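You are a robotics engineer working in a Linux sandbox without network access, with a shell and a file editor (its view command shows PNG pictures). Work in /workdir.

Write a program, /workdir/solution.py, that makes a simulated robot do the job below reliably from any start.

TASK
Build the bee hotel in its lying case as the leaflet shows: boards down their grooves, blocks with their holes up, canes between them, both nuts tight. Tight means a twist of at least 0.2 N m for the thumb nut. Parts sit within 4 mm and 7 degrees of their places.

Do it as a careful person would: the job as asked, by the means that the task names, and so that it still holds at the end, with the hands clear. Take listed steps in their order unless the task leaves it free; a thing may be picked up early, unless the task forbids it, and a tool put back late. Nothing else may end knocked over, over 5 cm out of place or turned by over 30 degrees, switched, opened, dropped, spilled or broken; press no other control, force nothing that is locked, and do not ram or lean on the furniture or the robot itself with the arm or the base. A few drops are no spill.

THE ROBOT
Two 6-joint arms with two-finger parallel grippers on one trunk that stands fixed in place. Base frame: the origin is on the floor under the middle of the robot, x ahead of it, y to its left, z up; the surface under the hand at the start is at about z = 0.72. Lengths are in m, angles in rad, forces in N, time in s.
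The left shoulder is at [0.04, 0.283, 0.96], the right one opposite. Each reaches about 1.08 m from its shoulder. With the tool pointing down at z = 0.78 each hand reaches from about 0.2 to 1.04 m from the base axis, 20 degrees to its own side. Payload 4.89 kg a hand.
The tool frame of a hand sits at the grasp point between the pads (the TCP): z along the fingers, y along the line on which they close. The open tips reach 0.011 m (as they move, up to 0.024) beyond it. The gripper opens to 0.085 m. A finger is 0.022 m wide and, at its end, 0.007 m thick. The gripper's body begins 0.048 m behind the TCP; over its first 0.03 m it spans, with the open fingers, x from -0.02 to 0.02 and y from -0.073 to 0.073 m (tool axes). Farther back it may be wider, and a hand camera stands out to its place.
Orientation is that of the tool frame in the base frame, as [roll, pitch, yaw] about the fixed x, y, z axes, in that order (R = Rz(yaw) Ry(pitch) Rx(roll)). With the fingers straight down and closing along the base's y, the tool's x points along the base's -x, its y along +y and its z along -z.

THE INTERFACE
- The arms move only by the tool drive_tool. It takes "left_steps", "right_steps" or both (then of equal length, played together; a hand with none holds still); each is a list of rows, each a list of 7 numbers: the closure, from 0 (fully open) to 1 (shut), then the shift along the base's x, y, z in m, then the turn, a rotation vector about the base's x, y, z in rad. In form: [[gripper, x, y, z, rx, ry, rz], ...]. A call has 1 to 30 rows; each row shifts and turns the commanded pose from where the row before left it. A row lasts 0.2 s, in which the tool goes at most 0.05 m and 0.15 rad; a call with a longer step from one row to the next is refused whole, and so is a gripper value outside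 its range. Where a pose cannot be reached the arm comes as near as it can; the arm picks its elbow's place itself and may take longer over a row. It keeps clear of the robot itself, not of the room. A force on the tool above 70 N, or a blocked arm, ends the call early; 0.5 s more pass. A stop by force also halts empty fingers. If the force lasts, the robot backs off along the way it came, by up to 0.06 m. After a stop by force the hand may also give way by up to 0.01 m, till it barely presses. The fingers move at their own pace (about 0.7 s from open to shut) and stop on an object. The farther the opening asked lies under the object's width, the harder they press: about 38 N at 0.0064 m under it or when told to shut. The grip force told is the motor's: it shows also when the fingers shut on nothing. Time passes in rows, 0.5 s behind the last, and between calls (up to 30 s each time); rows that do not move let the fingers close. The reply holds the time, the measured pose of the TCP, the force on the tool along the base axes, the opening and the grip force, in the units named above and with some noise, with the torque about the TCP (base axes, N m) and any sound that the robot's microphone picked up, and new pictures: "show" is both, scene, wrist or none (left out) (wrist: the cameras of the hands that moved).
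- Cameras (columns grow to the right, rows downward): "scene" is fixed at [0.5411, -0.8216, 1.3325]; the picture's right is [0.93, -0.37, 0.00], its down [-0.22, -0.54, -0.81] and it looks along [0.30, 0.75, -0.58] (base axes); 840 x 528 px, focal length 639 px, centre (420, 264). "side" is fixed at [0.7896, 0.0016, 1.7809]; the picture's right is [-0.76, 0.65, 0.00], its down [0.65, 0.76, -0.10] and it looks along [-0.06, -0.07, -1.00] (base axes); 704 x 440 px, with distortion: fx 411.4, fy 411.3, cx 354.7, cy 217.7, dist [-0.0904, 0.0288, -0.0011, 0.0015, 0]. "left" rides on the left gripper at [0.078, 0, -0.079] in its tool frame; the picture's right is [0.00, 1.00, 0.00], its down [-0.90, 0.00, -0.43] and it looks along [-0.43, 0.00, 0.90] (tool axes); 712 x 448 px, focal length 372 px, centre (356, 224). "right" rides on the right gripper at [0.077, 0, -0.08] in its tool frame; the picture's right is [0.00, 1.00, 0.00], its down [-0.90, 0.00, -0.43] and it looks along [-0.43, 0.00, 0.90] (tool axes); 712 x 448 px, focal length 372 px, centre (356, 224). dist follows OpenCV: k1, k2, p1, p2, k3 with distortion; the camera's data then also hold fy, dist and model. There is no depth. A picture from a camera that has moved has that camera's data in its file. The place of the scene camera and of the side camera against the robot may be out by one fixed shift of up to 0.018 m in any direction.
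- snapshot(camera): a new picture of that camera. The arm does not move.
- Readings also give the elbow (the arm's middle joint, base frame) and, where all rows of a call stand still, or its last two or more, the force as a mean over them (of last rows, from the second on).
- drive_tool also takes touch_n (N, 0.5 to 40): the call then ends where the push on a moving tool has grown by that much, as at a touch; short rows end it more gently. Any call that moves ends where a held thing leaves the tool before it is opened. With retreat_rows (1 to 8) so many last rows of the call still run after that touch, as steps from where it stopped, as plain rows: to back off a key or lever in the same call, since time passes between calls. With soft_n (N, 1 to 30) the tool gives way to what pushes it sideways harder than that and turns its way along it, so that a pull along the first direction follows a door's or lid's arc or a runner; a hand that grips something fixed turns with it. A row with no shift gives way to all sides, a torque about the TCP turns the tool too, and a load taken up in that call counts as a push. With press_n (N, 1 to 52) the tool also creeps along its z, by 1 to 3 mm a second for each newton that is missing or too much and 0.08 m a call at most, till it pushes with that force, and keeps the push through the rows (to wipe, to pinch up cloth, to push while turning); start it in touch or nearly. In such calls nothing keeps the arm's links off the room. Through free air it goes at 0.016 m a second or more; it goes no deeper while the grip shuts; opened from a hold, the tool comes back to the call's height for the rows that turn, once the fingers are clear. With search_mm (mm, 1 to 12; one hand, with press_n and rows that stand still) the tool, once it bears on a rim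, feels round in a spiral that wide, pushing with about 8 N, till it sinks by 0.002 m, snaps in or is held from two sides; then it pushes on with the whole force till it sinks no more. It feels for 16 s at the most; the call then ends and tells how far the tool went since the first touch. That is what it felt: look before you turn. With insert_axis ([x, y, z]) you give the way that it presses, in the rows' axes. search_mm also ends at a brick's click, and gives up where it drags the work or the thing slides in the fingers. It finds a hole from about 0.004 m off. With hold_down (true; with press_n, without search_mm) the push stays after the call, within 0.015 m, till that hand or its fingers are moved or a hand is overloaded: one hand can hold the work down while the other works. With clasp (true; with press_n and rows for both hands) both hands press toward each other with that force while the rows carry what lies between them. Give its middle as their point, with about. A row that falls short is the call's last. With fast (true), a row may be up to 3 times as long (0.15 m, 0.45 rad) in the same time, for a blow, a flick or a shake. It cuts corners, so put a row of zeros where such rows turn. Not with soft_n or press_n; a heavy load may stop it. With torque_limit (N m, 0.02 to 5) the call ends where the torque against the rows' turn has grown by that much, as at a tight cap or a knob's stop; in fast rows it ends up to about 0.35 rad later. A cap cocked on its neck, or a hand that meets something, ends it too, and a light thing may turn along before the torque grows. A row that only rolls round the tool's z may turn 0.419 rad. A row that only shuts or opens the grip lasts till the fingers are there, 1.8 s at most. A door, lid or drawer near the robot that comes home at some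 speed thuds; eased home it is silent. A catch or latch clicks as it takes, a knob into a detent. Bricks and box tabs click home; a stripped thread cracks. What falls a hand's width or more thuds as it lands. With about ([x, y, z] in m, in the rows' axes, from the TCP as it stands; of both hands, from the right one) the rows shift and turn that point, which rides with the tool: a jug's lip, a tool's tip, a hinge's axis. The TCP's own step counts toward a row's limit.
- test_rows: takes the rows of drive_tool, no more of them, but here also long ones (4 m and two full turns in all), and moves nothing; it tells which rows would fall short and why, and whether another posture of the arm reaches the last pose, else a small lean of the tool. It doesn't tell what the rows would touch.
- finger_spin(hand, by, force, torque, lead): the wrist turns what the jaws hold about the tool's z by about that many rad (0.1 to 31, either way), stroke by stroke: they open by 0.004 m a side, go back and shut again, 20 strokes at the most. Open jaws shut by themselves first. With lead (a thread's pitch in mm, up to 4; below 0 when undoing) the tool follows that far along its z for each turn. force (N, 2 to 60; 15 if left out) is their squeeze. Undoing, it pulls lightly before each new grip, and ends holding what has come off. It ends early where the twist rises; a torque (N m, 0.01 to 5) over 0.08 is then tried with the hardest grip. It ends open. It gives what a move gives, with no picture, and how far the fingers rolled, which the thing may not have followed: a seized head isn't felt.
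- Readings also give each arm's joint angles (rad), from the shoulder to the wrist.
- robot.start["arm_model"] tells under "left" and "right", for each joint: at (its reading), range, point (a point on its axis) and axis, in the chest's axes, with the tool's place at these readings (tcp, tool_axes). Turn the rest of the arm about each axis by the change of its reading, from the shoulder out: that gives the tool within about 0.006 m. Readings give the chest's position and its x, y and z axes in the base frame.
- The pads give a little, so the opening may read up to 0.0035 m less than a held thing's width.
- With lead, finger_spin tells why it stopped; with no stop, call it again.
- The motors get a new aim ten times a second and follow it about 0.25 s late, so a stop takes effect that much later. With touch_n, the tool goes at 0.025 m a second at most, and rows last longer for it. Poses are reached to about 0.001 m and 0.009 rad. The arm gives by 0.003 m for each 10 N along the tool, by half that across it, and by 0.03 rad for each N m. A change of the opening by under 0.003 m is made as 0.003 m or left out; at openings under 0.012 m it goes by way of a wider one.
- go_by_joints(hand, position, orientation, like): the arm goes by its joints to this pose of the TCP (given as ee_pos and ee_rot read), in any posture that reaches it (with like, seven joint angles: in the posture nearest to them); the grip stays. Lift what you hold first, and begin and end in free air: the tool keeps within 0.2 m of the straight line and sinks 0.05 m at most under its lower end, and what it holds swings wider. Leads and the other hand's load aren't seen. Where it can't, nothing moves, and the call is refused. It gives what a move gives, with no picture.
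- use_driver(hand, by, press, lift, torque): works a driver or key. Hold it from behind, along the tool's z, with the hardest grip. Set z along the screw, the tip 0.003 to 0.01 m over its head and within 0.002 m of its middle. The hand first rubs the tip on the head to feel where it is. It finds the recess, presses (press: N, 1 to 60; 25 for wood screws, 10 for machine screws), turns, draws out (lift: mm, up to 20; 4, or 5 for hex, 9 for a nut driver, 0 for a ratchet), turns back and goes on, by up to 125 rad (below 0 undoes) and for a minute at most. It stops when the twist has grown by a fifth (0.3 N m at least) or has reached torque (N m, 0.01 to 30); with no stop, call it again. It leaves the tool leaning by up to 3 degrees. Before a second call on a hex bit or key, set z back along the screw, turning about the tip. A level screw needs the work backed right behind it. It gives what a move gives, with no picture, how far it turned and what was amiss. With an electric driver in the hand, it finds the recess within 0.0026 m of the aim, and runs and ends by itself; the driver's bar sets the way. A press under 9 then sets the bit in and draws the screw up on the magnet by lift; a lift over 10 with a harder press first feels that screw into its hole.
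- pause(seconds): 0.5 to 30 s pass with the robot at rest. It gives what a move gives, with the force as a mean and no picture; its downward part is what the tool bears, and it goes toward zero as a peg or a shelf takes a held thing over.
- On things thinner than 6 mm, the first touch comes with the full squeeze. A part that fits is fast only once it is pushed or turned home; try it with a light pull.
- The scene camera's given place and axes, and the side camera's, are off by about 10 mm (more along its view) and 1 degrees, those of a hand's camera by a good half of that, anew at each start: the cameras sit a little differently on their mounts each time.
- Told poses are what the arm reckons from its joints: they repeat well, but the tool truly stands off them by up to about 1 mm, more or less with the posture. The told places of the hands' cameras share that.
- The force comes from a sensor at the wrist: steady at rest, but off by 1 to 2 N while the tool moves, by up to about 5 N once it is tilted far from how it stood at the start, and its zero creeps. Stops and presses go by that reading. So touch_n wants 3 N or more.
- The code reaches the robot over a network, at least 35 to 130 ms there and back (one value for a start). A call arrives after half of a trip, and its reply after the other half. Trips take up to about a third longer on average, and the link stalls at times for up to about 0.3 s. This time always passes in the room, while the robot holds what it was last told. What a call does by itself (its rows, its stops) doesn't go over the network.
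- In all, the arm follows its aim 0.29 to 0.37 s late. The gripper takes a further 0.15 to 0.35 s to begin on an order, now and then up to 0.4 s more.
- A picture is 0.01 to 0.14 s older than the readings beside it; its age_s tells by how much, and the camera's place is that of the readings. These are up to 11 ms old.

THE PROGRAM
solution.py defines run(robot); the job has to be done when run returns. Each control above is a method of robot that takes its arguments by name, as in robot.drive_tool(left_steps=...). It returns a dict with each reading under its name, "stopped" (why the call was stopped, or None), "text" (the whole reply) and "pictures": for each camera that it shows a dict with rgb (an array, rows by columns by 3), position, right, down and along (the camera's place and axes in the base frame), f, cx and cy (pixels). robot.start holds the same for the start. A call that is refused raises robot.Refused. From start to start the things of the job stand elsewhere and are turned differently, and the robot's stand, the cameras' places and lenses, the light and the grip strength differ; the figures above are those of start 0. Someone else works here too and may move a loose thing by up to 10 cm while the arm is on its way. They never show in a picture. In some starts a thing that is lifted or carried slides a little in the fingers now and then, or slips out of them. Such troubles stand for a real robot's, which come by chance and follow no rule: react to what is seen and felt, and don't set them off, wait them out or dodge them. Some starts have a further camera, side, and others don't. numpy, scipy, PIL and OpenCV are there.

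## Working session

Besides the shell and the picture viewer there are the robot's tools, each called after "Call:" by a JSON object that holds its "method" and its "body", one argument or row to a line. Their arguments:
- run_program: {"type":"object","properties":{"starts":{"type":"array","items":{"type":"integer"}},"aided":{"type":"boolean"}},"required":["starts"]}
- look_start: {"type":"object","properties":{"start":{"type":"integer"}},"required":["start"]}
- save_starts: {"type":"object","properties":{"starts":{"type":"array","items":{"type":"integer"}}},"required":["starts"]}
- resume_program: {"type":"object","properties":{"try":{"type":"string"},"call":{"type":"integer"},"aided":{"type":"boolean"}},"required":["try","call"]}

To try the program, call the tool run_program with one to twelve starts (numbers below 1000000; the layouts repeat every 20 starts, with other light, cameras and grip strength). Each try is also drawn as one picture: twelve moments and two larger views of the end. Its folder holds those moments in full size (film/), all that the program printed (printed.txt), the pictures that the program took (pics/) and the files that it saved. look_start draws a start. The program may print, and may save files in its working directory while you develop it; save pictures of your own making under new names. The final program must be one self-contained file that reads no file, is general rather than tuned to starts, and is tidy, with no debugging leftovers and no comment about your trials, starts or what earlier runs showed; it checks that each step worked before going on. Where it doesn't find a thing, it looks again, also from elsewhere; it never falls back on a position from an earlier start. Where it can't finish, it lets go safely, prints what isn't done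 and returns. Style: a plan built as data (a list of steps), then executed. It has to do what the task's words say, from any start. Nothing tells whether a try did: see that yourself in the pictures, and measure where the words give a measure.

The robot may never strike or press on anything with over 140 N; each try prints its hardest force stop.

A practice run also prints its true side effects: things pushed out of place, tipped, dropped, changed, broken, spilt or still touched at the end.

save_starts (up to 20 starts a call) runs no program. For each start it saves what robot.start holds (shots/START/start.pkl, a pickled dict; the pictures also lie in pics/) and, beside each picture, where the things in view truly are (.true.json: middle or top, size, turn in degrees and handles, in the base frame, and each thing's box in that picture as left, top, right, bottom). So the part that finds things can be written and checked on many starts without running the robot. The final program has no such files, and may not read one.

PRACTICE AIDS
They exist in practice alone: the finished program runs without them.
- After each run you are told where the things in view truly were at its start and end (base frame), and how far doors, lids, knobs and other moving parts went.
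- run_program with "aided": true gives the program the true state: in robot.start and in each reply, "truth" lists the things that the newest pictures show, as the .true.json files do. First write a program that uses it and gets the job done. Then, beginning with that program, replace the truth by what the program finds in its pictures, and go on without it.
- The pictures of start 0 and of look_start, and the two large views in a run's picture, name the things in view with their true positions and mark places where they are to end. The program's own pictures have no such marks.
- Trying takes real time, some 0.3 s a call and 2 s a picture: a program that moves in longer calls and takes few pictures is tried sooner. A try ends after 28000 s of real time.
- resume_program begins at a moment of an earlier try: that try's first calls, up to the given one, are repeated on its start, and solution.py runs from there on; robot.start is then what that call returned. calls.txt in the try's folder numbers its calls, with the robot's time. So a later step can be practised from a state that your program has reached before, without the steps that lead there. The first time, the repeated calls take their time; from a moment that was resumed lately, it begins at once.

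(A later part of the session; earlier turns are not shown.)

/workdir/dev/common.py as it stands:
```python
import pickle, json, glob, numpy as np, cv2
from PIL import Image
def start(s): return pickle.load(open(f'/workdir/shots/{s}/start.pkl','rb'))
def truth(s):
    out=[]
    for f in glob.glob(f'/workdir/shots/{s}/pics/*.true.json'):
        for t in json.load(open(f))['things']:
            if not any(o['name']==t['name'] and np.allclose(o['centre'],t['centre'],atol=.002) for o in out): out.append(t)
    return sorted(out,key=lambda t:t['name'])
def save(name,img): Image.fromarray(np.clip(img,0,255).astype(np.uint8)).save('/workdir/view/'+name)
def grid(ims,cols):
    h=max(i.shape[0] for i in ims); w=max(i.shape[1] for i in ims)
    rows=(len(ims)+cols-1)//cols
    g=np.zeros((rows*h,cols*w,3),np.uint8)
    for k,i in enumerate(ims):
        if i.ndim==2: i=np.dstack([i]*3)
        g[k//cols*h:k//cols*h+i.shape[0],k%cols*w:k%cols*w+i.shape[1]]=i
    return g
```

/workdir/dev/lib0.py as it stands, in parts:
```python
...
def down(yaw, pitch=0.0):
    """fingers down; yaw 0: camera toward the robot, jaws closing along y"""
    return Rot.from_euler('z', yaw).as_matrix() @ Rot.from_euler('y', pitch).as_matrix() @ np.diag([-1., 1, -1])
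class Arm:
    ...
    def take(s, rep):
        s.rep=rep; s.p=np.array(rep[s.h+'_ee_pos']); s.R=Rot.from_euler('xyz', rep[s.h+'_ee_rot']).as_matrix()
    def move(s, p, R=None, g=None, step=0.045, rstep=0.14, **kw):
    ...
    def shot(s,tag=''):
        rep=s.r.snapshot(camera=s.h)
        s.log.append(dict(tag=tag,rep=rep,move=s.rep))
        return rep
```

View /workdir/view/a.png

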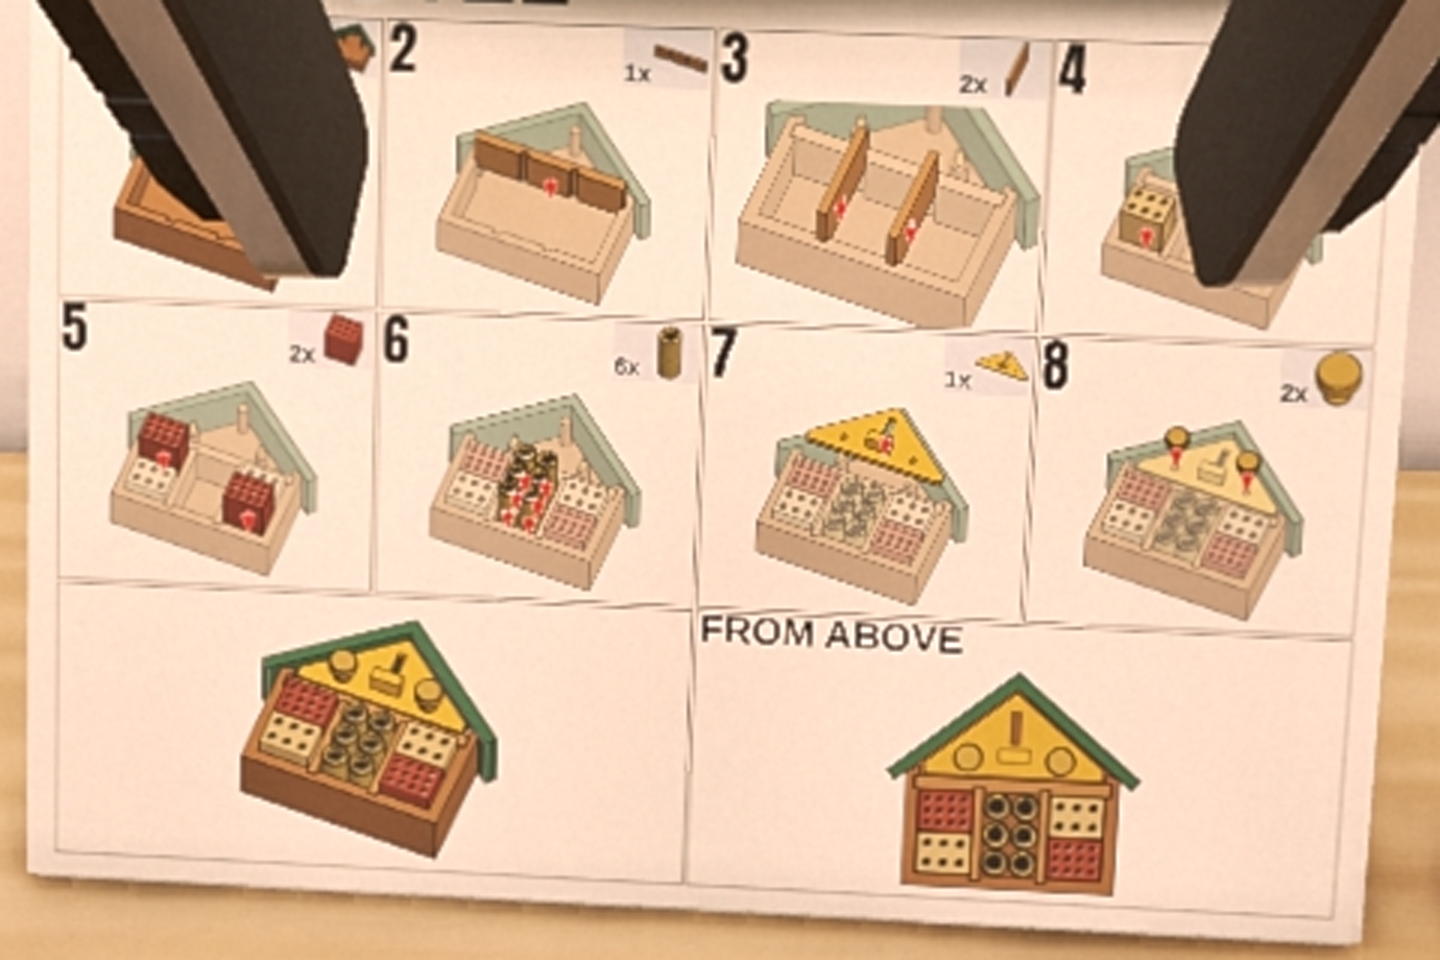

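View /workdir/view/b.png

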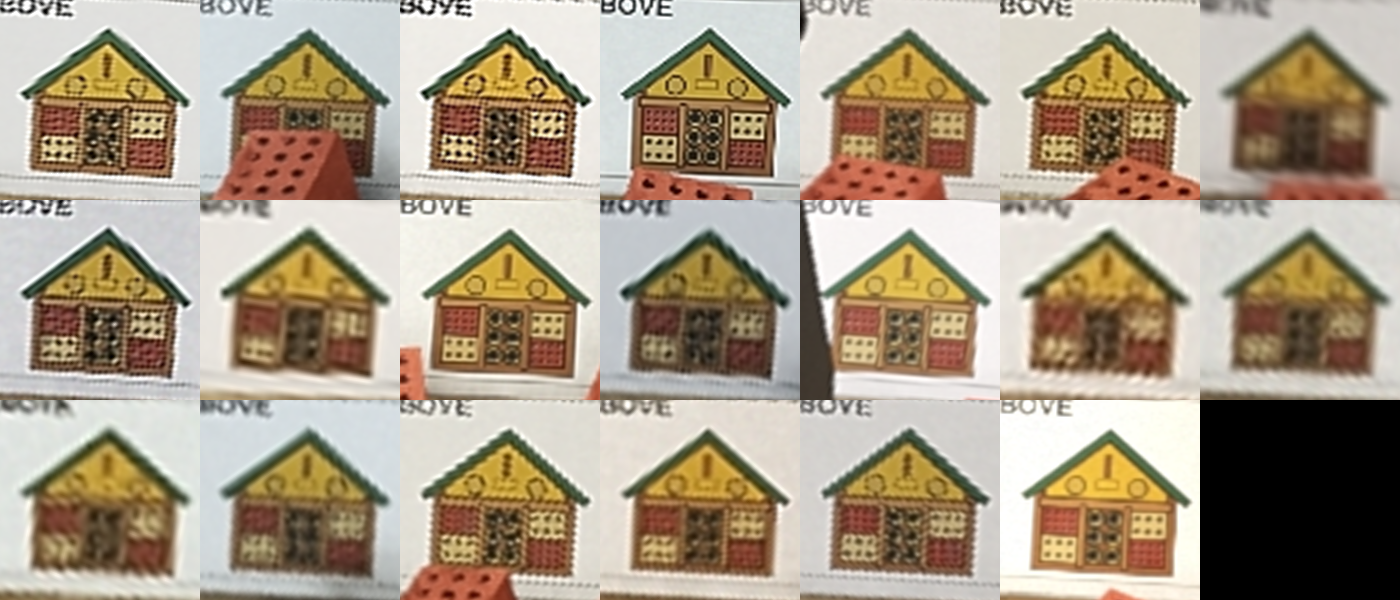

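```bash
cd /workdir
cd dev; cat >> common.py <<'E'
from scipy.spatial.transform import Rotation as Rot
from scipy.optimize import least_squares
def camRP(pic,x=None):
    R=np.c_[pic['right'],pic['down'],pic['along']]; U,_,V=np.linalg.svd(R); R=U@V; p=np.array(pic['position'])
    if x is not None: p=p+R@x[:3]; R=R@Rot.from_rotvec(x[3:6]).as_matrix()
    return R,p
def proj(pic,X,x=None):
    R,p=camRP(pic,x); c=(np.asarray(X)-p)@R
    return c[...,:2]/c[...,2:]*pic['f']+[pic['cx']-.5,pic['cy']-.5]
def ortho(pic,x,o,yaw,z,ext,res):
    xs=np.arange(ext[0],ext[1],res); ys=np.arange(ext[3],ext[2],-res); X,Y=np.meshgrid(xs,ys)
    c,s=np.cos(yaw),np.sin(yaw)
    uv=proj(pic,np.dstack([o[0]+c*X-s*Y,o[1]+s*X+c*Y,np.full_like(X,z)]),x).astype(np.float32)
    return cv2.remap(pic['rgb'],uv[...,0],uv[...,1],cv2.INTER_CUBIC)
def pics(path): return [list(l['rep']['pictures'].values())[0] for l in pickle.load(open(path,'rb'))]
E
python3 -c "
from common import *
for s in range(20):
    p=start(s)['pictures']; print(s,[(round(p[c]['f']),p[c]['rgb'].shape[:2],p[c]['cx'],'dist' in p[c]) for c in ('left','right','scene')])
P=pics('/workdir/runs/002_start0/log.pkl')
obs={'apex':{0:(343,308),1:(336,331),2:(332,414),3:(148,201),4:(555,243),5:(514,44)},
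'endR':{0:(195,185),1:(99,141),2:(74,235),4:(345,385)},
'endL':{0:(511,223),1:(597,203),2:(609,294),3:(327,383),5:(143,51)},
'bR':{0:(219,18),3:(631,30),5:(375,405)},'bL':{0:(533,61),2:(685,10),5:(97,245)},
'post':{0:(347,271),1:(341,277),2:(337,355),3:(217,193),4:(490,222),5:(454,96)},
'studR':{0:(297,218),1:(264,196),2:(250,289),3:(320,133),4:(385,295),5:(447,244)},
'studL':{0:(410,232),1:(439,218),2:(441,308),3:(308,290),4:(414,141),5:(311,138)}}
def res(v):
    r=[]
    for k,(n,o) in enumerate(obs.items()):
        for i,uv in o.items(): r+=list(proj(P[i],v[6+3*k:9+3*k],v[:6])-uv)
    return np.r_[r,(v[8]-.788)*1e4]
s=least_squares(res,np.r_[np.zeros(6),[.8,-.1,.78]*len(obs)],x_scale=.001,loss='soft_l1')
print(s.x[:6].round(4),np.std(s.fun))
X=s.x[6:].reshape(-1,3); ex=X[1,:2]-X[2,:2]; yaw=np.arctan2(ex[1],ex[0]); print(np.degrees(yaw))
c,sn=np.cos(yaw),np.sin(yaw); o=np.array([.808,-.098,.72])
for n,x in zip(obs,X): d=x-o; print(n,np.round([1e3*(c*d[0]+sn*d[1]),1e3*(-sn*d[0]+c*d[1]),1e3*d[2]],1))
np.save('cal0r.npy',s.x[:6])
z=X[3:5,2].mean()
ims=[ortho(P[i],s.x[:6],o,yaw,z,(-.125,.125,-.11,.11),.0003) for i in (0,3,4,5)]
save('a.png',grid(ims,2))
"
```

```text
0 [(372, (448, 712), 356.0, False), (372, (448, 712), 356.0, False), (639, (528, 840), 420.0, False)]
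1 [(372, (448, 712), 356.0, False), (372, (448, 712), 356.0, False), (693, (528, 840), 420.0, False)]
2 [(372, (448, 712), 356.0, False), (372, (448, 712), 356.0, False), (658, (528, 840), 420.0, False)]
3 [(372, (448, 712), 356.0, False), (372, (448, 712), 356.0, False), (487, (528, 840), 420.0, False)]
4 [(372, (448, 712), 356.0, False), (372, (448, 712), 356.0, False), (716, (528, 840), 420.0, False)]
5 [(372, (448, 712), 356.0, False), (372, (448, 712), 356.0, False), (613, (528, 840), 420.0, False)]
6 [(372, (448, 712), 356.0, False), (372, (448, 712), 356.0, False), (724, (528, 840), 420.0, False)]
7 [(372, (448, 712), 356.0, False), (372, (448, 712), 356.0, False), (624, (528, 840), 420.0, False)]
8 [(372, (448, 712), 356.0, False), (372, (448, 712), 356.0, False), (471, (528, 840), 420.0, False)]
9 [(372, (448, 712), 356.0, False), (372, (448, 712), 356.0, False), (608, (528, 840), 420.0, False)]
10 [(372, (448, 712), 356.0, False), (372, (448, 712), 356.0, False), (518, (528, 840), 420.0, False)]
11 [(372, (448, 712), 356.0, False), (372, (448, 712), 356.0, False), (541, (528, 840), 420.0, False)]
12 [(372, (448, 712), 356.0, False), (372, (448, 712), 356.0, False), (478, (528, 840), 420.0, False)]
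13 [(372, (448, 712), 356.0, False), (372, (448, 712), 356.0, False), (542, (528, 840), 420.0, False)]
14 [(372, (448, 712), 356.0, False), (372, (448, 712), 356.0, False), (584, (528, 840), 420.0, False)]
15 [(372, (448, 712), 356.0, False), (372, (448, 712), 356.0, False), (725, (528, 840), 420.0, False)]
16 [(372, (448, 712), 356.0, False), (372, (448, 712), 356.0, False), (703, (528, 840), 420.0, False)]
17 [(372, (448, 712), 356.0, False), (372, (448, 712), 356.0, False), (556, (528, 840), 420.0, False)]
18 [(372, (448, 712), 356.0, False), (372, (448, 712), 356.0, False), (725, (528, 840), 420.0, False)]
19 [(372, (448, 712), 356.0, False), (372, (448, 712), 356.0, False), (709, (528, 840), 420.0, False)]
[ 0.0012 -0.0014 -0.0013 -0.0107 -0.007  -0.0135] 0.8379052561767568
-96.55282072120704
apex [ 0.5 98.6 68. ]
endR [115.4   5.3  67.3]
endL [-113.3    5.3   66.5]
bR [  96.6 -101.2   61.1]
bL [ -96.3 -101.4   58.9]
post [ 1.  71.5 52.3]
studR [42.1 19.6 71.2]
studL [-40.4  19.9  70.5]
```

View /workdir/view/a.png

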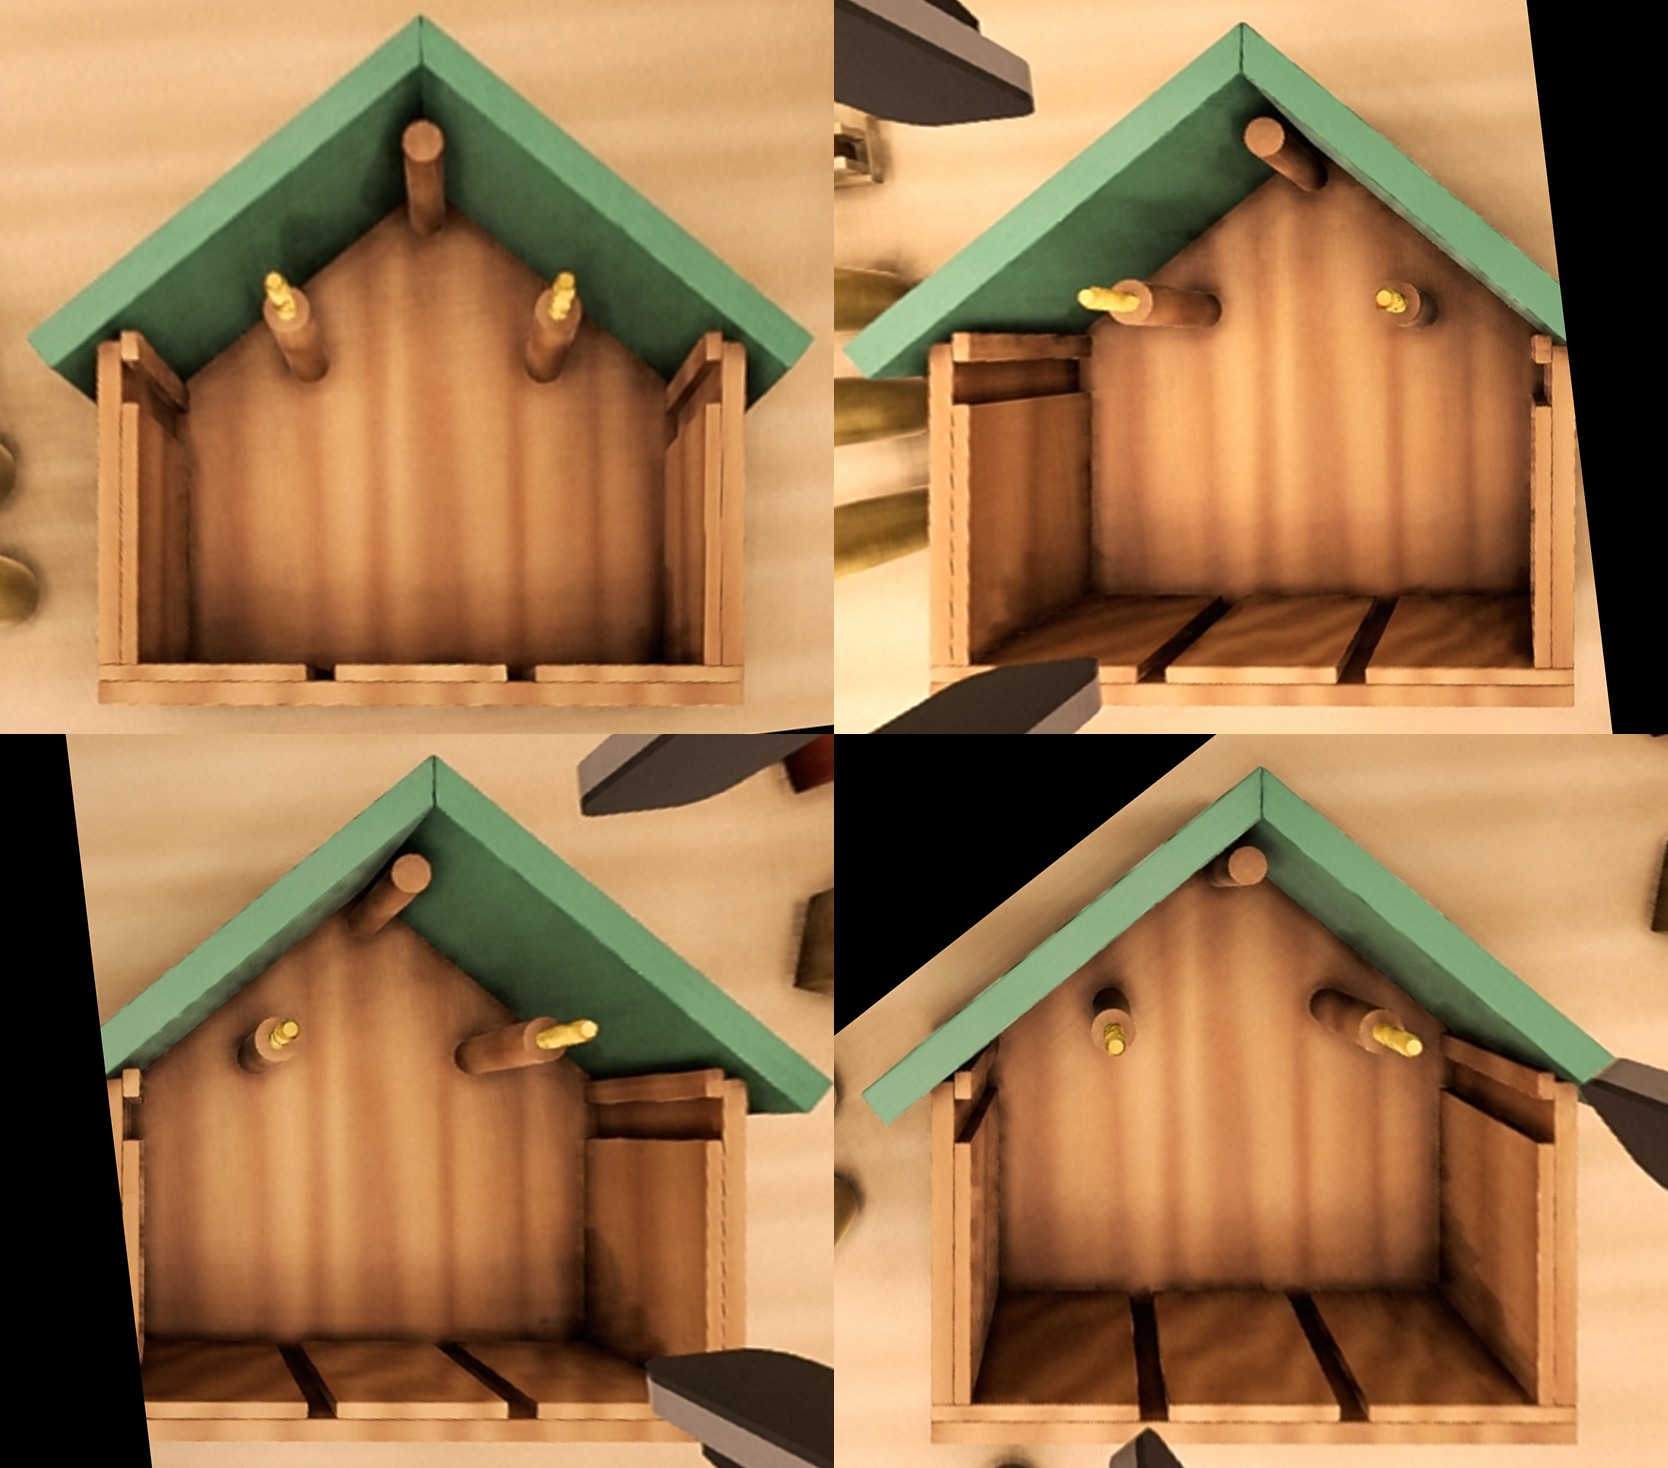

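```bash
cd /workdir/dev; python3 -c "
from common import *
for s in range(20):
    o=[]
    for t in truth(s):
        c=np.array(t['centre'][:2]); dl=np.hypot(*(c-[.06,.42])); dr=np.hypot(*(c-[.06,-.42]))
        if t['name']=='hotel case': o.append('CASE %.2f,%.2f yaw %d L%.3f R%.3f'%(*c,t['yaw'],dl,dr))
        elif min(dl,dr)>.90: o.append('%s %.3f(%d)'%(t['name'][:5],min(dl,dr),t['yaw']))
    print(s,' | '.join(sorted(o)))
L=pickle.load(open('/workdir/runs/002_start0/log.pkl','rb'))
for l in L[:11]: print(l['move']['right_ee_pos'],l['move']['right_ee_rot'],l['move']['right_joint angles'],l['move']['text'].split('\n')[-1][:200] if 'chest axes' not in l['move']['text'].split('\n')[-1] else '')
print(L[9]['move']['text'])
"
```

```text
0 CASE 0.81,-0.10 yaw -97 L0.910 R0.814 | clay  0.961(-101) | divid 0.903(-90) | groov 0.931(-90)
1 CASE 0.85,-0.11 yaw -93 L0.951 R0.847 | divid 0.920(-86) | divid 0.962(-86) | groov 0.984(-86)
2 CASE 0.79,-0.13 yaw -94 L0.915 R0.788
3 CASE 0.69,-0.10 yaw -88 L0.819 R0.703
4 CASE 0.72,-0.18 yaw -86 L0.896 R0.703 | divid 0.931(-74) | groov 0.929(-74)
5 CASE 0.76,-0.07 yaw -80 L0.852 R0.783
6 CASE 0.81,-0.05 yaw -96 L0.880 R0.833
7 CASE 0.81,-0.13 yaw -84 L0.927 R0.805 | groov 0.920(-91)
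8 CASE 0.77,-0.08 yaw -83 L0.865 R0.788 | clay  0.917(-89)
9 CASE 0.75,-0.17 yaw -100 L0.908 R0.739 | groov 0.911(-101)
10 CASE 0.72,-0.07 yaw -87 L0.819 R0.747 | bambo 0.901(-81)
11 CASE 0.78,-0.06 yaw -102 L0.867 R0.807
12 CASE 0.69,-0.13 yaw -91 L0.836 R0.692
13 CASE 0.85,-0.10 yaw -77 L0.948 R0.850 | clay  0.925(-79) | groov 0.923(-101)
14 CASE 0.77,-0.17 yaw -179 L0.925 R0.749 | divid 0.912(-88) | groov 0.932(-88)
15 CASE 0.72,-0.14 yaw 87 L0.866 R0.722
16 CASE 0.78,-0.04 yaw -97 L0.855 R0.810
17 CASE 0.82,-0.16 yaw -95 L0.955 R0.800
18 CASE 0.69,-0.05 yaw -97 L0.788 R0.728
19 CASE 0.73,-0.16 yaw -90 L0.888 R0.723
[0.7878, -0.0983, 0.9513] [3.141, 0.0, -3.141] [0.246, 0.778, 0.0, 0.97, 1.749, 1.571, 0.248] 
[0.8385, -0.0983, 0.869] [3.141, 0.0, -3.141] [0.232, 0.969, 0.0, 0.834, 1.801, 1.571, 0.232] 
[0.8078, -0.0973, 0.8397] [3.141, 0.0, -3.141] [0.243, 0.913, 0.0, 1.018, 1.93, 1.571, 0.243] 
[0.8078, -0.0983, 0.8702] [3.142, 0.002, -1.574] [0.241, 0.883, 0.0, 0.991, 1.874, 1.569, -1.326] 
[0.8078, -0.0985, 0.8702] [-3.142, 0.002, 1.565] [0.241, 0.885, 0.0, 0.988, 1.873, 1.573, 1.817] 
[0.8081, -0.0979, 0.8701] [-3.14, -0.003, 0.546] [0.241, 0.885, 0.0, 0.991, 1.878, 1.569, 2.836] 
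[0.8081, -0.0979, 0.951] [3.138, 0.0, 2.147] [0.241, 0.833, 0.0, 0.876, 1.71, 1.571, 1.237] 
[0.8796, -0.1292, 0.9993] [3.14, 0.3, 3.135] [0.202, 0.808, 0.0, 0.895, 1.997, 1.632, 0.201] 
[0.9301, -0.1297, 1.0003] [-3.136, 0.447, -3.14] [0.199, 0.887, 0.0, 0.819, 2.143, 1.662, 0.18] 
[0.8603, -0.3504, 0.8803] [3.141, 0.005, -3.139] [-0.08, 0.845, 0.0, 1.038, 1.888, 1.571, -0.082] 
[0.6594, -0.3198, 0.8196] [-3.138, 0.004, -3.14] [-0.056, 0.51, 0.0, 1.819, 2.332, 1.574, -0.056] 
t: 26.2
left_ee_pos: [0.5734, 0.2102, 1.0117]
left_ee_rot: [-3.141, 0.0, -3.141]
left_force: [0.4, 0.3, -0.1]
left_wrist_torque: [-0.03, 0.05, 0.01]
left_finger_gap: 0.0853
left_grip_force: 0.1
left_joint angles: [0.145, 0.159, 0.0, 1.738, 1.897, 1.571, 0.145]
left_elbow: [0.1261, 0.4029, 1.3799]
right_ee_pos: [0.8603, -0.3504, 0.8803]
right_ee_rot: [3.141, 0.005, -3.139]
right_force: [-0.3, -0.1, 0.3]
right_wrist_torque: [0.01, 0.0, 0.01]
right_finger_gap: 0.0853
right_grip_force: 0.1
right_joint angles: [-0.08, 0.845, 0.0, 1.038, 1.888, 1.571, -0.082]
right_elbow: [0.377, -0.439, 1.242]
right joints allow a turn about the tool's z of: [3.142, -2.967]
chest position: [-0.0001, 0.0, 0.96]
chest axes: [[1.0, -0.0001, 0.0001], [0.0001, 1.0, -0.0001], [-0.0001, 0.0001, 1.0]]
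```

```bash
cd /workdir
cat dev/lib0.py > solution.py; cat >> solution.py <<'E'
def run(robot):
    R=Arm(robot,'right'); L=Arm(robot,'left')
    def row(h,g,d=(0,0,0),w=(0,0,0),n=1,z=0,**kw):
        r=robot.drive_tool(**{h.h+'_steps':[[g,*d,*w]]*n+[[g,0,0,0,0,0,0]]*z},**kw); h.take(r); h.g=g
        print(r['t'],d,w,'->',r[h.h+'_ee_pos'],r[h.h+'_ee_rot'],r[h.h+'_force'],r[h.h+'_finger_gap'],r[h.h+'_grip_force'],r['stopped']); return r
    L.move([.60,.1,.86],down(0)); print(L.rep['left_ee_pos'])
    row(L,0); row(L,0)
    for k in range(4): row(L,0,(.0002,0,0))
    for k in range(4): row(L,0,(-.0002,.0003,0))
    for k in range(3): row(L,0,w=(0,.002,0))
    for k in range(3): row(L,0,w=(0,-.002,.002))
    # right camera looks at the left gripper from the side
    Rr=Rot.from_euler('x',1.1).as_matrix()@down(np.pi/2)
    R.move([.60,-.05,.87],Rr); print(R.rep['text'])
    L.move([.60,.1,.86],down(np.pi/2))
    for g in (0,.2,.4,.5,.6,.7,.8,.9,1):
        row(L,g); R.shot('grip%g'%g); R.log[-1]['other']=L.rep; L.shot('grip%g'%g)
    L.move([.60,.1,.86],down(0)); R.shot('side'); R.log[-1]['other']=L.rep
    L.move([.60,.1,.80],down(0)); R.shot('side'); R.log[-1]['other']=L.rep
    R.move([.55,-.3,.95],down(0))
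    L.move([.55,.2,.76],down(0))
    r=row(L,1,(0,0,-.005),n=8,touch_n=4); print(r['text'][-400:]); row(L,1); row(L,1,(0,0,.005)); row(L,1)
    L.move([.55,.2,.86],down(0))
    # push the rack along its length
    L.move([.934,.31,.86],down(0,-.1)); L.move([.934,.31,.7465],down(0,-.1))
    for k in range(4): row(L,1,(0,-.004,0),n=3,touch_n=6)
    L.shot('rack')
    L.move([.934,.32,.86],down(0,-.1)); L.shot('rack')
    # push the case
    R.move([.67,-.10,.86],down(0),g=1); R.move([.67,-.10,.77],down(0))
    for k in range(5): row(R,1,(.003,0,0),n=3,z=2,touch_n=15)
    R.move([.66,-.10,.86],down(0))
    pickle.dump(R.log+L.log,open('log.pkl','wb'))
E
```

```text
(no output)
```

Call:
{"method": "run_program", "body": {
  "starts": [0]
}}

```text
start 0: the program ran to its end; ended at 74 s after 74 calls; force stops 0; side effects: none; picture: runs/003_start0/film.png
truly, at the start (base frame, m): hotel case middle [0.808, -0.098, 0.754], turned -97.0 degrees; grooved shelf middle [0.958, 0.175, 0.75], turned -90.0 degrees; divider middle [0.91, 0.234, 0.75], turned -90.0 degrees; divider middle [0.91, 0.114, 0.75], turned -90.0 degrees; timber block middle [0.846, -0.306, 0.752], turned -108.0 degrees; timber block middle [0.846, -0.407, 0.752], turned -52.0 degrees; clay block middle [0.936, -0.307, 0.752], turned -76.0 degrees; clay block middle [1.021, -0.389, 0.752], turned -101.0 degrees; bamboo cane middle [0.643, 0.004, 0.753], turned -87.0 degrees; bamboo cane middle [0.766, 0.063, 0.753], turned -82.0 degrees; bamboo cane middle [0.852, 0.072, 0.753], turned 174.0 degrees; bamboo cane middle [0.81, 0.066, 0.753], turned -89.0 degrees; bamboo cane middle [0.72, 0.149, 0.753], turned -77.0 degrees; bamboo cane middle [0.747, 0.216, 0.753], turned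 -101.0 degrees; yellow gable middle [0.644, -0.324, 0.733], turned 11.0 degrees; thumb nut middle [0.829, 0.3, 0.732], turned -75.0 degrees
truly, at the end (base frame, m): hotel case middle [0.828, -0.097, 0.754], turned -95.0 degrees; grooved shelf middle [0.957, 0.149, 0.75], turned -90.0 degrees; divider middle [0.91, 0.209, 0.75], turned -90.0 degrees; divider middle [0.909, 0.089, 0.75], turned -90.0 degrees; timber block middle [0.846, -0.306, 0.752], turned -108.0 degrees; timber block middle [0.846, -0.407, 0.752], turned -52.0 degrees; clay block middle [0.936, -0.307, 0.752], turned -76.0 degrees; clay block middle [1.021, -0.389, 0.752], turned -101.0 degrees; bamboo cane middle [0.643, 0.004, 0.753], turned -87.0 degrees; bamboo cane middle [0.766, 0.063, 0.753], turned -82.0 degrees; bamboo cane middle [0.852, 0.072, 0.753], turned 174.0 degrees; bamboo cane middle [0.81, 0.066, 0.753], turned -89.0 degrees; bamboo cane middle [0.72, 0.149, 0.753], turned -77.0 degrees; bamboo cane middle [0.747, 0.216, 0.753], turned -101.0 degrees; yellow gable middle [0.644, -0.324, 0.733], turned 11.0 degrees; thumb nut middle [0.829, 0.3, 0.732], turned -75.0 degrees
(0, 0, 0) -> [0.6001, 0.0996, 0.8603] [3.14, 0.002, -1.569] [0.5, 0.5, -0.1] 0.0344 0.1 None
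30.9 (0, 0, 0) (0, 0, 0) -> [0.6001, 0.0996, 0.8603] [3.14, 0.002, -1.569] [0.4, 0.3, 0.1] 0.0252 0.1 None
32.4 (0, 0, 0) (0, 0, 0) -> [0.6001, 0.0996, 0.8603] [3.14, 0.002, -1.569] [0.3, 0.5, -0.3] 0.0172 0.0 None
33.9 (0, 0, 0) (0, 0, 0) -> [0.6001, 0.0996, 0.8603] [3.14, 0.002, -1.569] [0.2, 0.4, -0.3] 0.0088 0.1 None
35.4 (0, 0, 0) (0, 0, 0) -> [0.6001, 0.0996, 0.8603] [3.14, 0.002, -1.569] [0.4, 0.3, -0.2] 0.0 29.9 None
46.4 (0, 0, -0.005) (0, 0, 0) -> [0.5494, 0.1995, 0.7434] [-3.142, -0.002, -3.138] [0.1, 0.3, 0.2] 0.0 30.6 stopped in row 5 (left hand): the force on the tool changed by as much as was asked; the commanded pose now lies on the row's line, as far along as the tool got
0.0, 1.976, 2.079, 1.569, -0.035]
right_elbow: [0.103, -0.4141, 1.3829]
left joints allow a turn about the tool's z of: [3.142, -2.793]
chest position: [0.0001, -0.0001, 0.96]
chest axes: [[1.0, 0.0, 0.0], [0.0, 1.0, 0.0], [0.0, 0.0, 1.0]]
stopped in row 5 (left hand): the force on the tool changed by as much as was asked; the commanded pose now lies on the row's line, as far along as the tool got
47.2 (0, 0, 0) (0, 0, 0) -> [0.5494, 0.1995, 0.7434] [-3.142, 0.0, -3.138] [-0.5, 0.6, -0.1] 0.0 30.3 None
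48.1 (0, 0, 0.005) (0, 0, 0) -> [0.5496, 0.1996, 0.7485] [-3.142, 0.0, -3.138] [-0.3, 0.1, -0.8] 0.0 30.7 None
49.0 (0, 0, 0) (0, 0, 0) -> [0.5495, 0.1996, 0.7484] [-3.142, 0.0, -3.138] [-0.3, 0.4, -0.7] 0.0 30.3 None
55.4 (0, -0.004, 0) (0, 0, 0) -> [0.9346, 0.2982, 0.7458] [3.138, 0.099, 3.14] [-1.0, -0.1, -0.3] 0.0 30.5 None
56.7 (0, -0.004, 0) (0, 0, 0) -> [0.9349, 0.2863, 0.7458] [3.136, 0.099, 3.14] [-1.2, 1.7, 0.2] 0.0 30.6 None
58.0 (0, -0.004, 0) (0, 0, 0) -> [0.9346, 0.2746, 0.7462] [3.136, 0.101, 3.14] [0.0, 1.4, 0.0] 0.0 30.4 None
59.3 (0, -0.004, 0) (0, 0, 0) -> [0.9349, 0.2627, 0.7464] [3.136, 0.099, 3.14] [-0.5, 1.7, 0.0] 0.0 31.0 None
66.0 (0.003, 0, 0) (0, 0, 0) -> [0.6792, -0.1, 0.77] [-3.14, 0.0, -3.14] [-0.9, -0.1, -0.4] 0.0 30.3 None
67.7 (0.003, 0, 0) (0, 0, 0) -> [0.688, -0.1002, 0.77] [-3.14, 0.0, -3.14] [-0.5, 0.6, -0.8] 0.0 30.6 None
69.4 (0.003, 0, 0) (0, 0, 0) -> [0.697, -0.0997, 0.7702] [-3.14, 0.0, -3.14] [-2.2, 0.2, -0.1] 0.0 30.6 None
71.1 (0.003, 0, 0) (0, 0, 0) -> [0.7059, -0.1004, 0.7701] [-3.14, 0.0, -3.14] [-1.7, 0.0, 0.6] 0.0 30.8 None
72.8 (0.003, 0, 0) (0, 0, 0) -> [0.7153, -0.0998, 0.7707] [-3.14, 0.0, -3.14] [-0.8, -1.0, -0.1] 0.0 30.3 None
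```

```bash
cd /workdir; d=$(ls -d runs/* | tail -1); echo $d; grep -v -E "^(left|right|chest)" $d/printed.txt | cut -c1-220
```

```text
runs/003_start0
[0.5992, 0.0998, 0.8602]
2.6 (0, 0, 0) (0, 0, 0) -> [0.5995, 0.1, 0.8601] [-3.142, 0.0, 3.141] [-0.5, 0.7, 0.1] 0.0853 0.0 None
3.5 (0, 0, 0) (0, 0, 0) -> [0.5995, 0.1, 0.8601] [-3.142, 0.0, 3.141] [-0.7, 0.8, 0.3] 0.0853 0.0 None
4.4 (0.0002, 0, 0) (0, 0, 0) -> [0.5995, 0.1, 0.8601] [-3.142, 0.0, 3.141] [-0.7, 1.0, 0.2] 0.0853 0.0 None
5.3 (0.0002, 0, 0) (0, 0, 0) -> [0.6005, 0.0996, 0.8602] [3.14, -0.002, 3.141] [-0.6, 0.8, 0.4] 0.0853 0.0 None
6.2 (0.0002, 0, 0) (0, 0, 0) -> [0.6005, 0.0997, 0.8601] [-3.142, 0.0, 3.141] [-0.3, 0.6, 0.5] 0.0853 0.1 None
7.1 (0.0002, 0, 0) (0, 0, 0) -> [0.6005, 0.0996, 0.8601] [-3.142, 0.0, 3.141] [-0.6, 0.7, 0.4] 0.0853 0.0 None
8.0 (-0.0002, 0.0003, 0) (0, 0, 0) -> [0.6007, 0.1006, 0.8601] [-3.142, 0.0, 3.141] [-0.1, 0.3, 0.6] 0.0853 0.1 None
8.9 (-0.0002, 0.0003, 0) (0, 0, 0) -> [0.6007, 0.1005, 0.8602] [-3.142, 0.0, 3.141] [0.3, 0.4, 0.6] 0.0853 0.0 None
9.8 (-0.0002, 0.0003, 0) (0, 0, 0) -> [0.6, 0.101, 0.8602] [-3.142, 0.0, 3.141] [-0.1, 0.5, -0.1] 0.0853 0.1 None
10.7 (-0.0002, 0.0003, 0) (0, 0, 0) -> [0.6, 0.101, 0.8602] [-3.142, 0.0, 3.141] [0.1, 0.5, -0.4] 0.0853 0.1 None
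11.6 (0, 0, 0) (0, 0.002, 0) -> [0.6, 0.101, 0.8602] [-3.142, 0.0, 3.141] [-0.2, 0.4, -0.2] 0.0853 0.1 None
12.5 (0, 0, 0) (0, 0.002, 0) -> [0.6, 0.101, 0.8601] [-3.142, 0.0, 3.141] [0.0, 0.6, -0.1] 0.0853 0.0 None
13.3 (0, 0, 0) (0, 0.002, 0) -> [0.6, 0.101, 0.8602] [-3.142, 0.0, 3.141] [0.0, 0.3, -0.3] 0.0853 0.2 None
14.2 (0, 0, 0) (0, -0.002, 0.002) -> [0.6, 0.101, 0.8602] [-3.142, 0.0, 3.141] [0.1, 0.6, -0.3] 0.0853 0.1 None
15.1 (0, 0, 0) (0, -0.002, 0.002) -> [0.6, 0.101, 0.8602] [-3.142, 0.0, 3.141] [0.0, 0.5, -0.1] 0.0853 0.1 None
16.0 (0, 0, 0) (0, -0.002, 0.002) -> [0.6, 0.101, 0.8602] [-3.142, 0.0, 3.141] [-0.1, 0.6, -0.2] 0.0853 0.0 None
t: 19.6
23.6 (0, 0, 0) (0, 0, 0) -> [0.5992, 0.1, 0.8603] [3.14, 0.002, -1.569] [-0.1, 0.6, -0.3] 0.0853 0.0 None
25.1 (0, 0, 0) (0, 0, 0) -> [0.5992, 0.1, 0.8603] [3.14, 0.002, -1.569] [-0.4, 0.3, -0.2] 0.0684 0.1 None
26.7 (0, 0, 0) (0, 0, 0) -> [0.6001, 0.0996, 0.8603] [3.14, 0.002, -1.569] [0.3, 0.4, -0.2] 0.0512 0.0 None
28.0 (0, 0, 0) (0, 0, 0) -> [0.6001, 0.0996, 0.8603] [3.14, 0.002, -1.569] [0.4, 0.5, -0.3] 0.0423 0.0 None
29.5 (0, 0, 0) (0, 0, 0) -> [0.6001, 0.0996, 0.8603] [3.14, 0.002, -1.569] [0.5, 0.5, -0.1] 0.0344 0.1 None
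30.9 (0, 0, 0) (0, 0, 0) -> [0.6001, 0.0996, 0.8603] [3.14, 0.002, -1.569] [0.4, 0.3, 0.1] 0.0252 0.1 None
32.4 (0, 0, 0) (0, 0, 0) -> [0.6001, 0.0996, 0.8603] [3.14, 0.002, -1.569] [0.3, 0.5, -0.3] 0.0172 0.0 None
33.9 (0, 0, 0) (0, 0, 0) -> [0.6001, 0.0996, 0.8603] [3.14, 0.002, -1.569] [0.2, 0.4, -0.3] 0.0088 0.1 None
35.4 (0, 0, 0) (0, 0, 0) -> [0.6001, 0.0996, 0.8603] [3.14, 0.002, -1.569] [0.4, 0.3, -0.2] 0.0 29.9 None
46.4 (0, 0, -0.005) (0, 0, 0) -> [0.5494, 0.1995, 0.7434] [-3.142, -0.002, -3.138] [0.1, 0.3, 0.2] 0.0 30.6 stopped in row 5 (left hand): the force on the tool changed by as much as was asked; the commanded pose now lies
0.0, 1.976, 2.079, 1.569, -0.035]
stopped in row 5 (left hand): the force on the tool changed by as much as was asked; the commanded pose now lies on the row's line, as far along as the tool got
47.2 (0, 0, 0) (0, 0, 0) -> [0.5494, 0.1995, 0.7434] [-3.142, 0.0, -3.138] [-0.5, 0.6, -0.1] 0.0 30.3 None
48.1 (0, 0, 0.005) (0, 0, 0) -> [0.5496, 0.1996, 0.7485] [-3.142, 0.0, -3.138] [-0.3, 0.1, -0.8] 0.0 30.7 None
49.0 (0, 0, 0) (0, 0, 0) -> [0.5495, 0.1996, 0.7484] [-3.142, 0.0, -3.138] [-0.3, 0.4, -0.7] 0.0 30.3 None
55.4 (0, -0.004, 0) (0, 0, 0) -> [0.9346, 0.2982, 0.7458] [3.138, 0.099, 3.14] [-1.0, -0.1, -0.3] 0.0 30.5 None
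56.7 (0, -0.004, 0) (0, 0, 0) -> [0.9349, 0.2863, 0.7458] [3.136, 0.099, 3.14] [-1.2, 1.7, 0.2] 0.0 30.6 None
58.0 (0, -0.004, 0) (0, 0, 0) -> [0.9346, 0.2746, 0.7462] [3.136, 0.101, 3.14] [0.0, 1.4, 0.0] 0.0 30.4 None
59.3 (0, -0.004, 0) (0, 0, 0) -> [0.9349, 0.2627, 0.7464] [3.136, 0.099, 3.14] [-0.5, 1.7, 0.0] 0.0 31.0 None
66.0 (0.003, 0, 0) (0, 0, 0) -> [0.6792, -0.1, 0.77] [-3.14, 0.0, -3.14] [-0.9, -0.1, -0.4] 0.0 30.3 None
67.7 (0.003, 0, 0) (0, 0, 0) -> [0.688, -0.1002, 0.77] [-3.14, 0.0, -3.14] [-0.5, 0.6, -0.8] 0.0 30.6 None
69.4 (0.003, 0, 0) (0, 0, 0) -> [0.697, -0.0997, 0.7702] [-3.14, 0.0, -3.14] [-2.2, 0.2, -0.1] 0.0 30.6 None
71.1 (0.003, 0, 0) (0, 0, 0) -> [0.7059, -0.1004, 0.7701] [-3.14, 0.0, -3.14] [-1.7, 0.0, 0.6] 0.0 30.8 None
72.8 (0.003, 0, 0) (0, 0, 0) -> [0.7153, -0.0998, 0.7707] [-3.14, 0.0, -3.14] [-0.8, -1.0, -0.1] 0.0 30.3 None
```

```bash
cd /workdir/dev; python3 -c "
from common import *
L=pickle.load(open('/workdir/runs/003_start0/log.pkl','rb'))
P=pics('/workdir/runs/003_start0/log.pkl'); x=np.load('cal0r.npy')
def side(i,ax):
    o=L[i]['other']; R=Rot.from_euler('xyz',o['left_ee_rot']).as_matrix(); p=np.array(o['left_ee_pos'])
    a,z=np.meshgrid(np.arange(-.11,.11,.0005),np.arange(-.16,.04,.0005))
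    n=1-ax; s=np.sign((P[i]['position']-p)@R[:,n])
    X=p+a[...,None]*R[:,ax]+z[...,None]*R[:,2]+ (s*.011*R[:,n] if ax==1 else 0)
    uv=proj(P[i],X,x).astype(np.float32); im=cv2.remap(np.uint8(255*(P[i]['rgb']/255)**.5),uv[...,0],uv[...,1],1)
    for k in range(0,440,20): im[::4,k]=(255,0,0) if k!=220 else (0,0,255)
    for k in range(0,400,20): im[k,::4]=(255,0,0) if k!=320 else (0,0,255)
    return im
save('a.png',grid([side(i,1) for i in (0,2,4,6,8)]+[side(9,0)],3))
save('b.png',grid([cv2.resize(P[i]['rgb'],None,fx=.7,fy=.7) for i in (9,13,15,17,19,20)],3))
"
```

```text
(no output)
```

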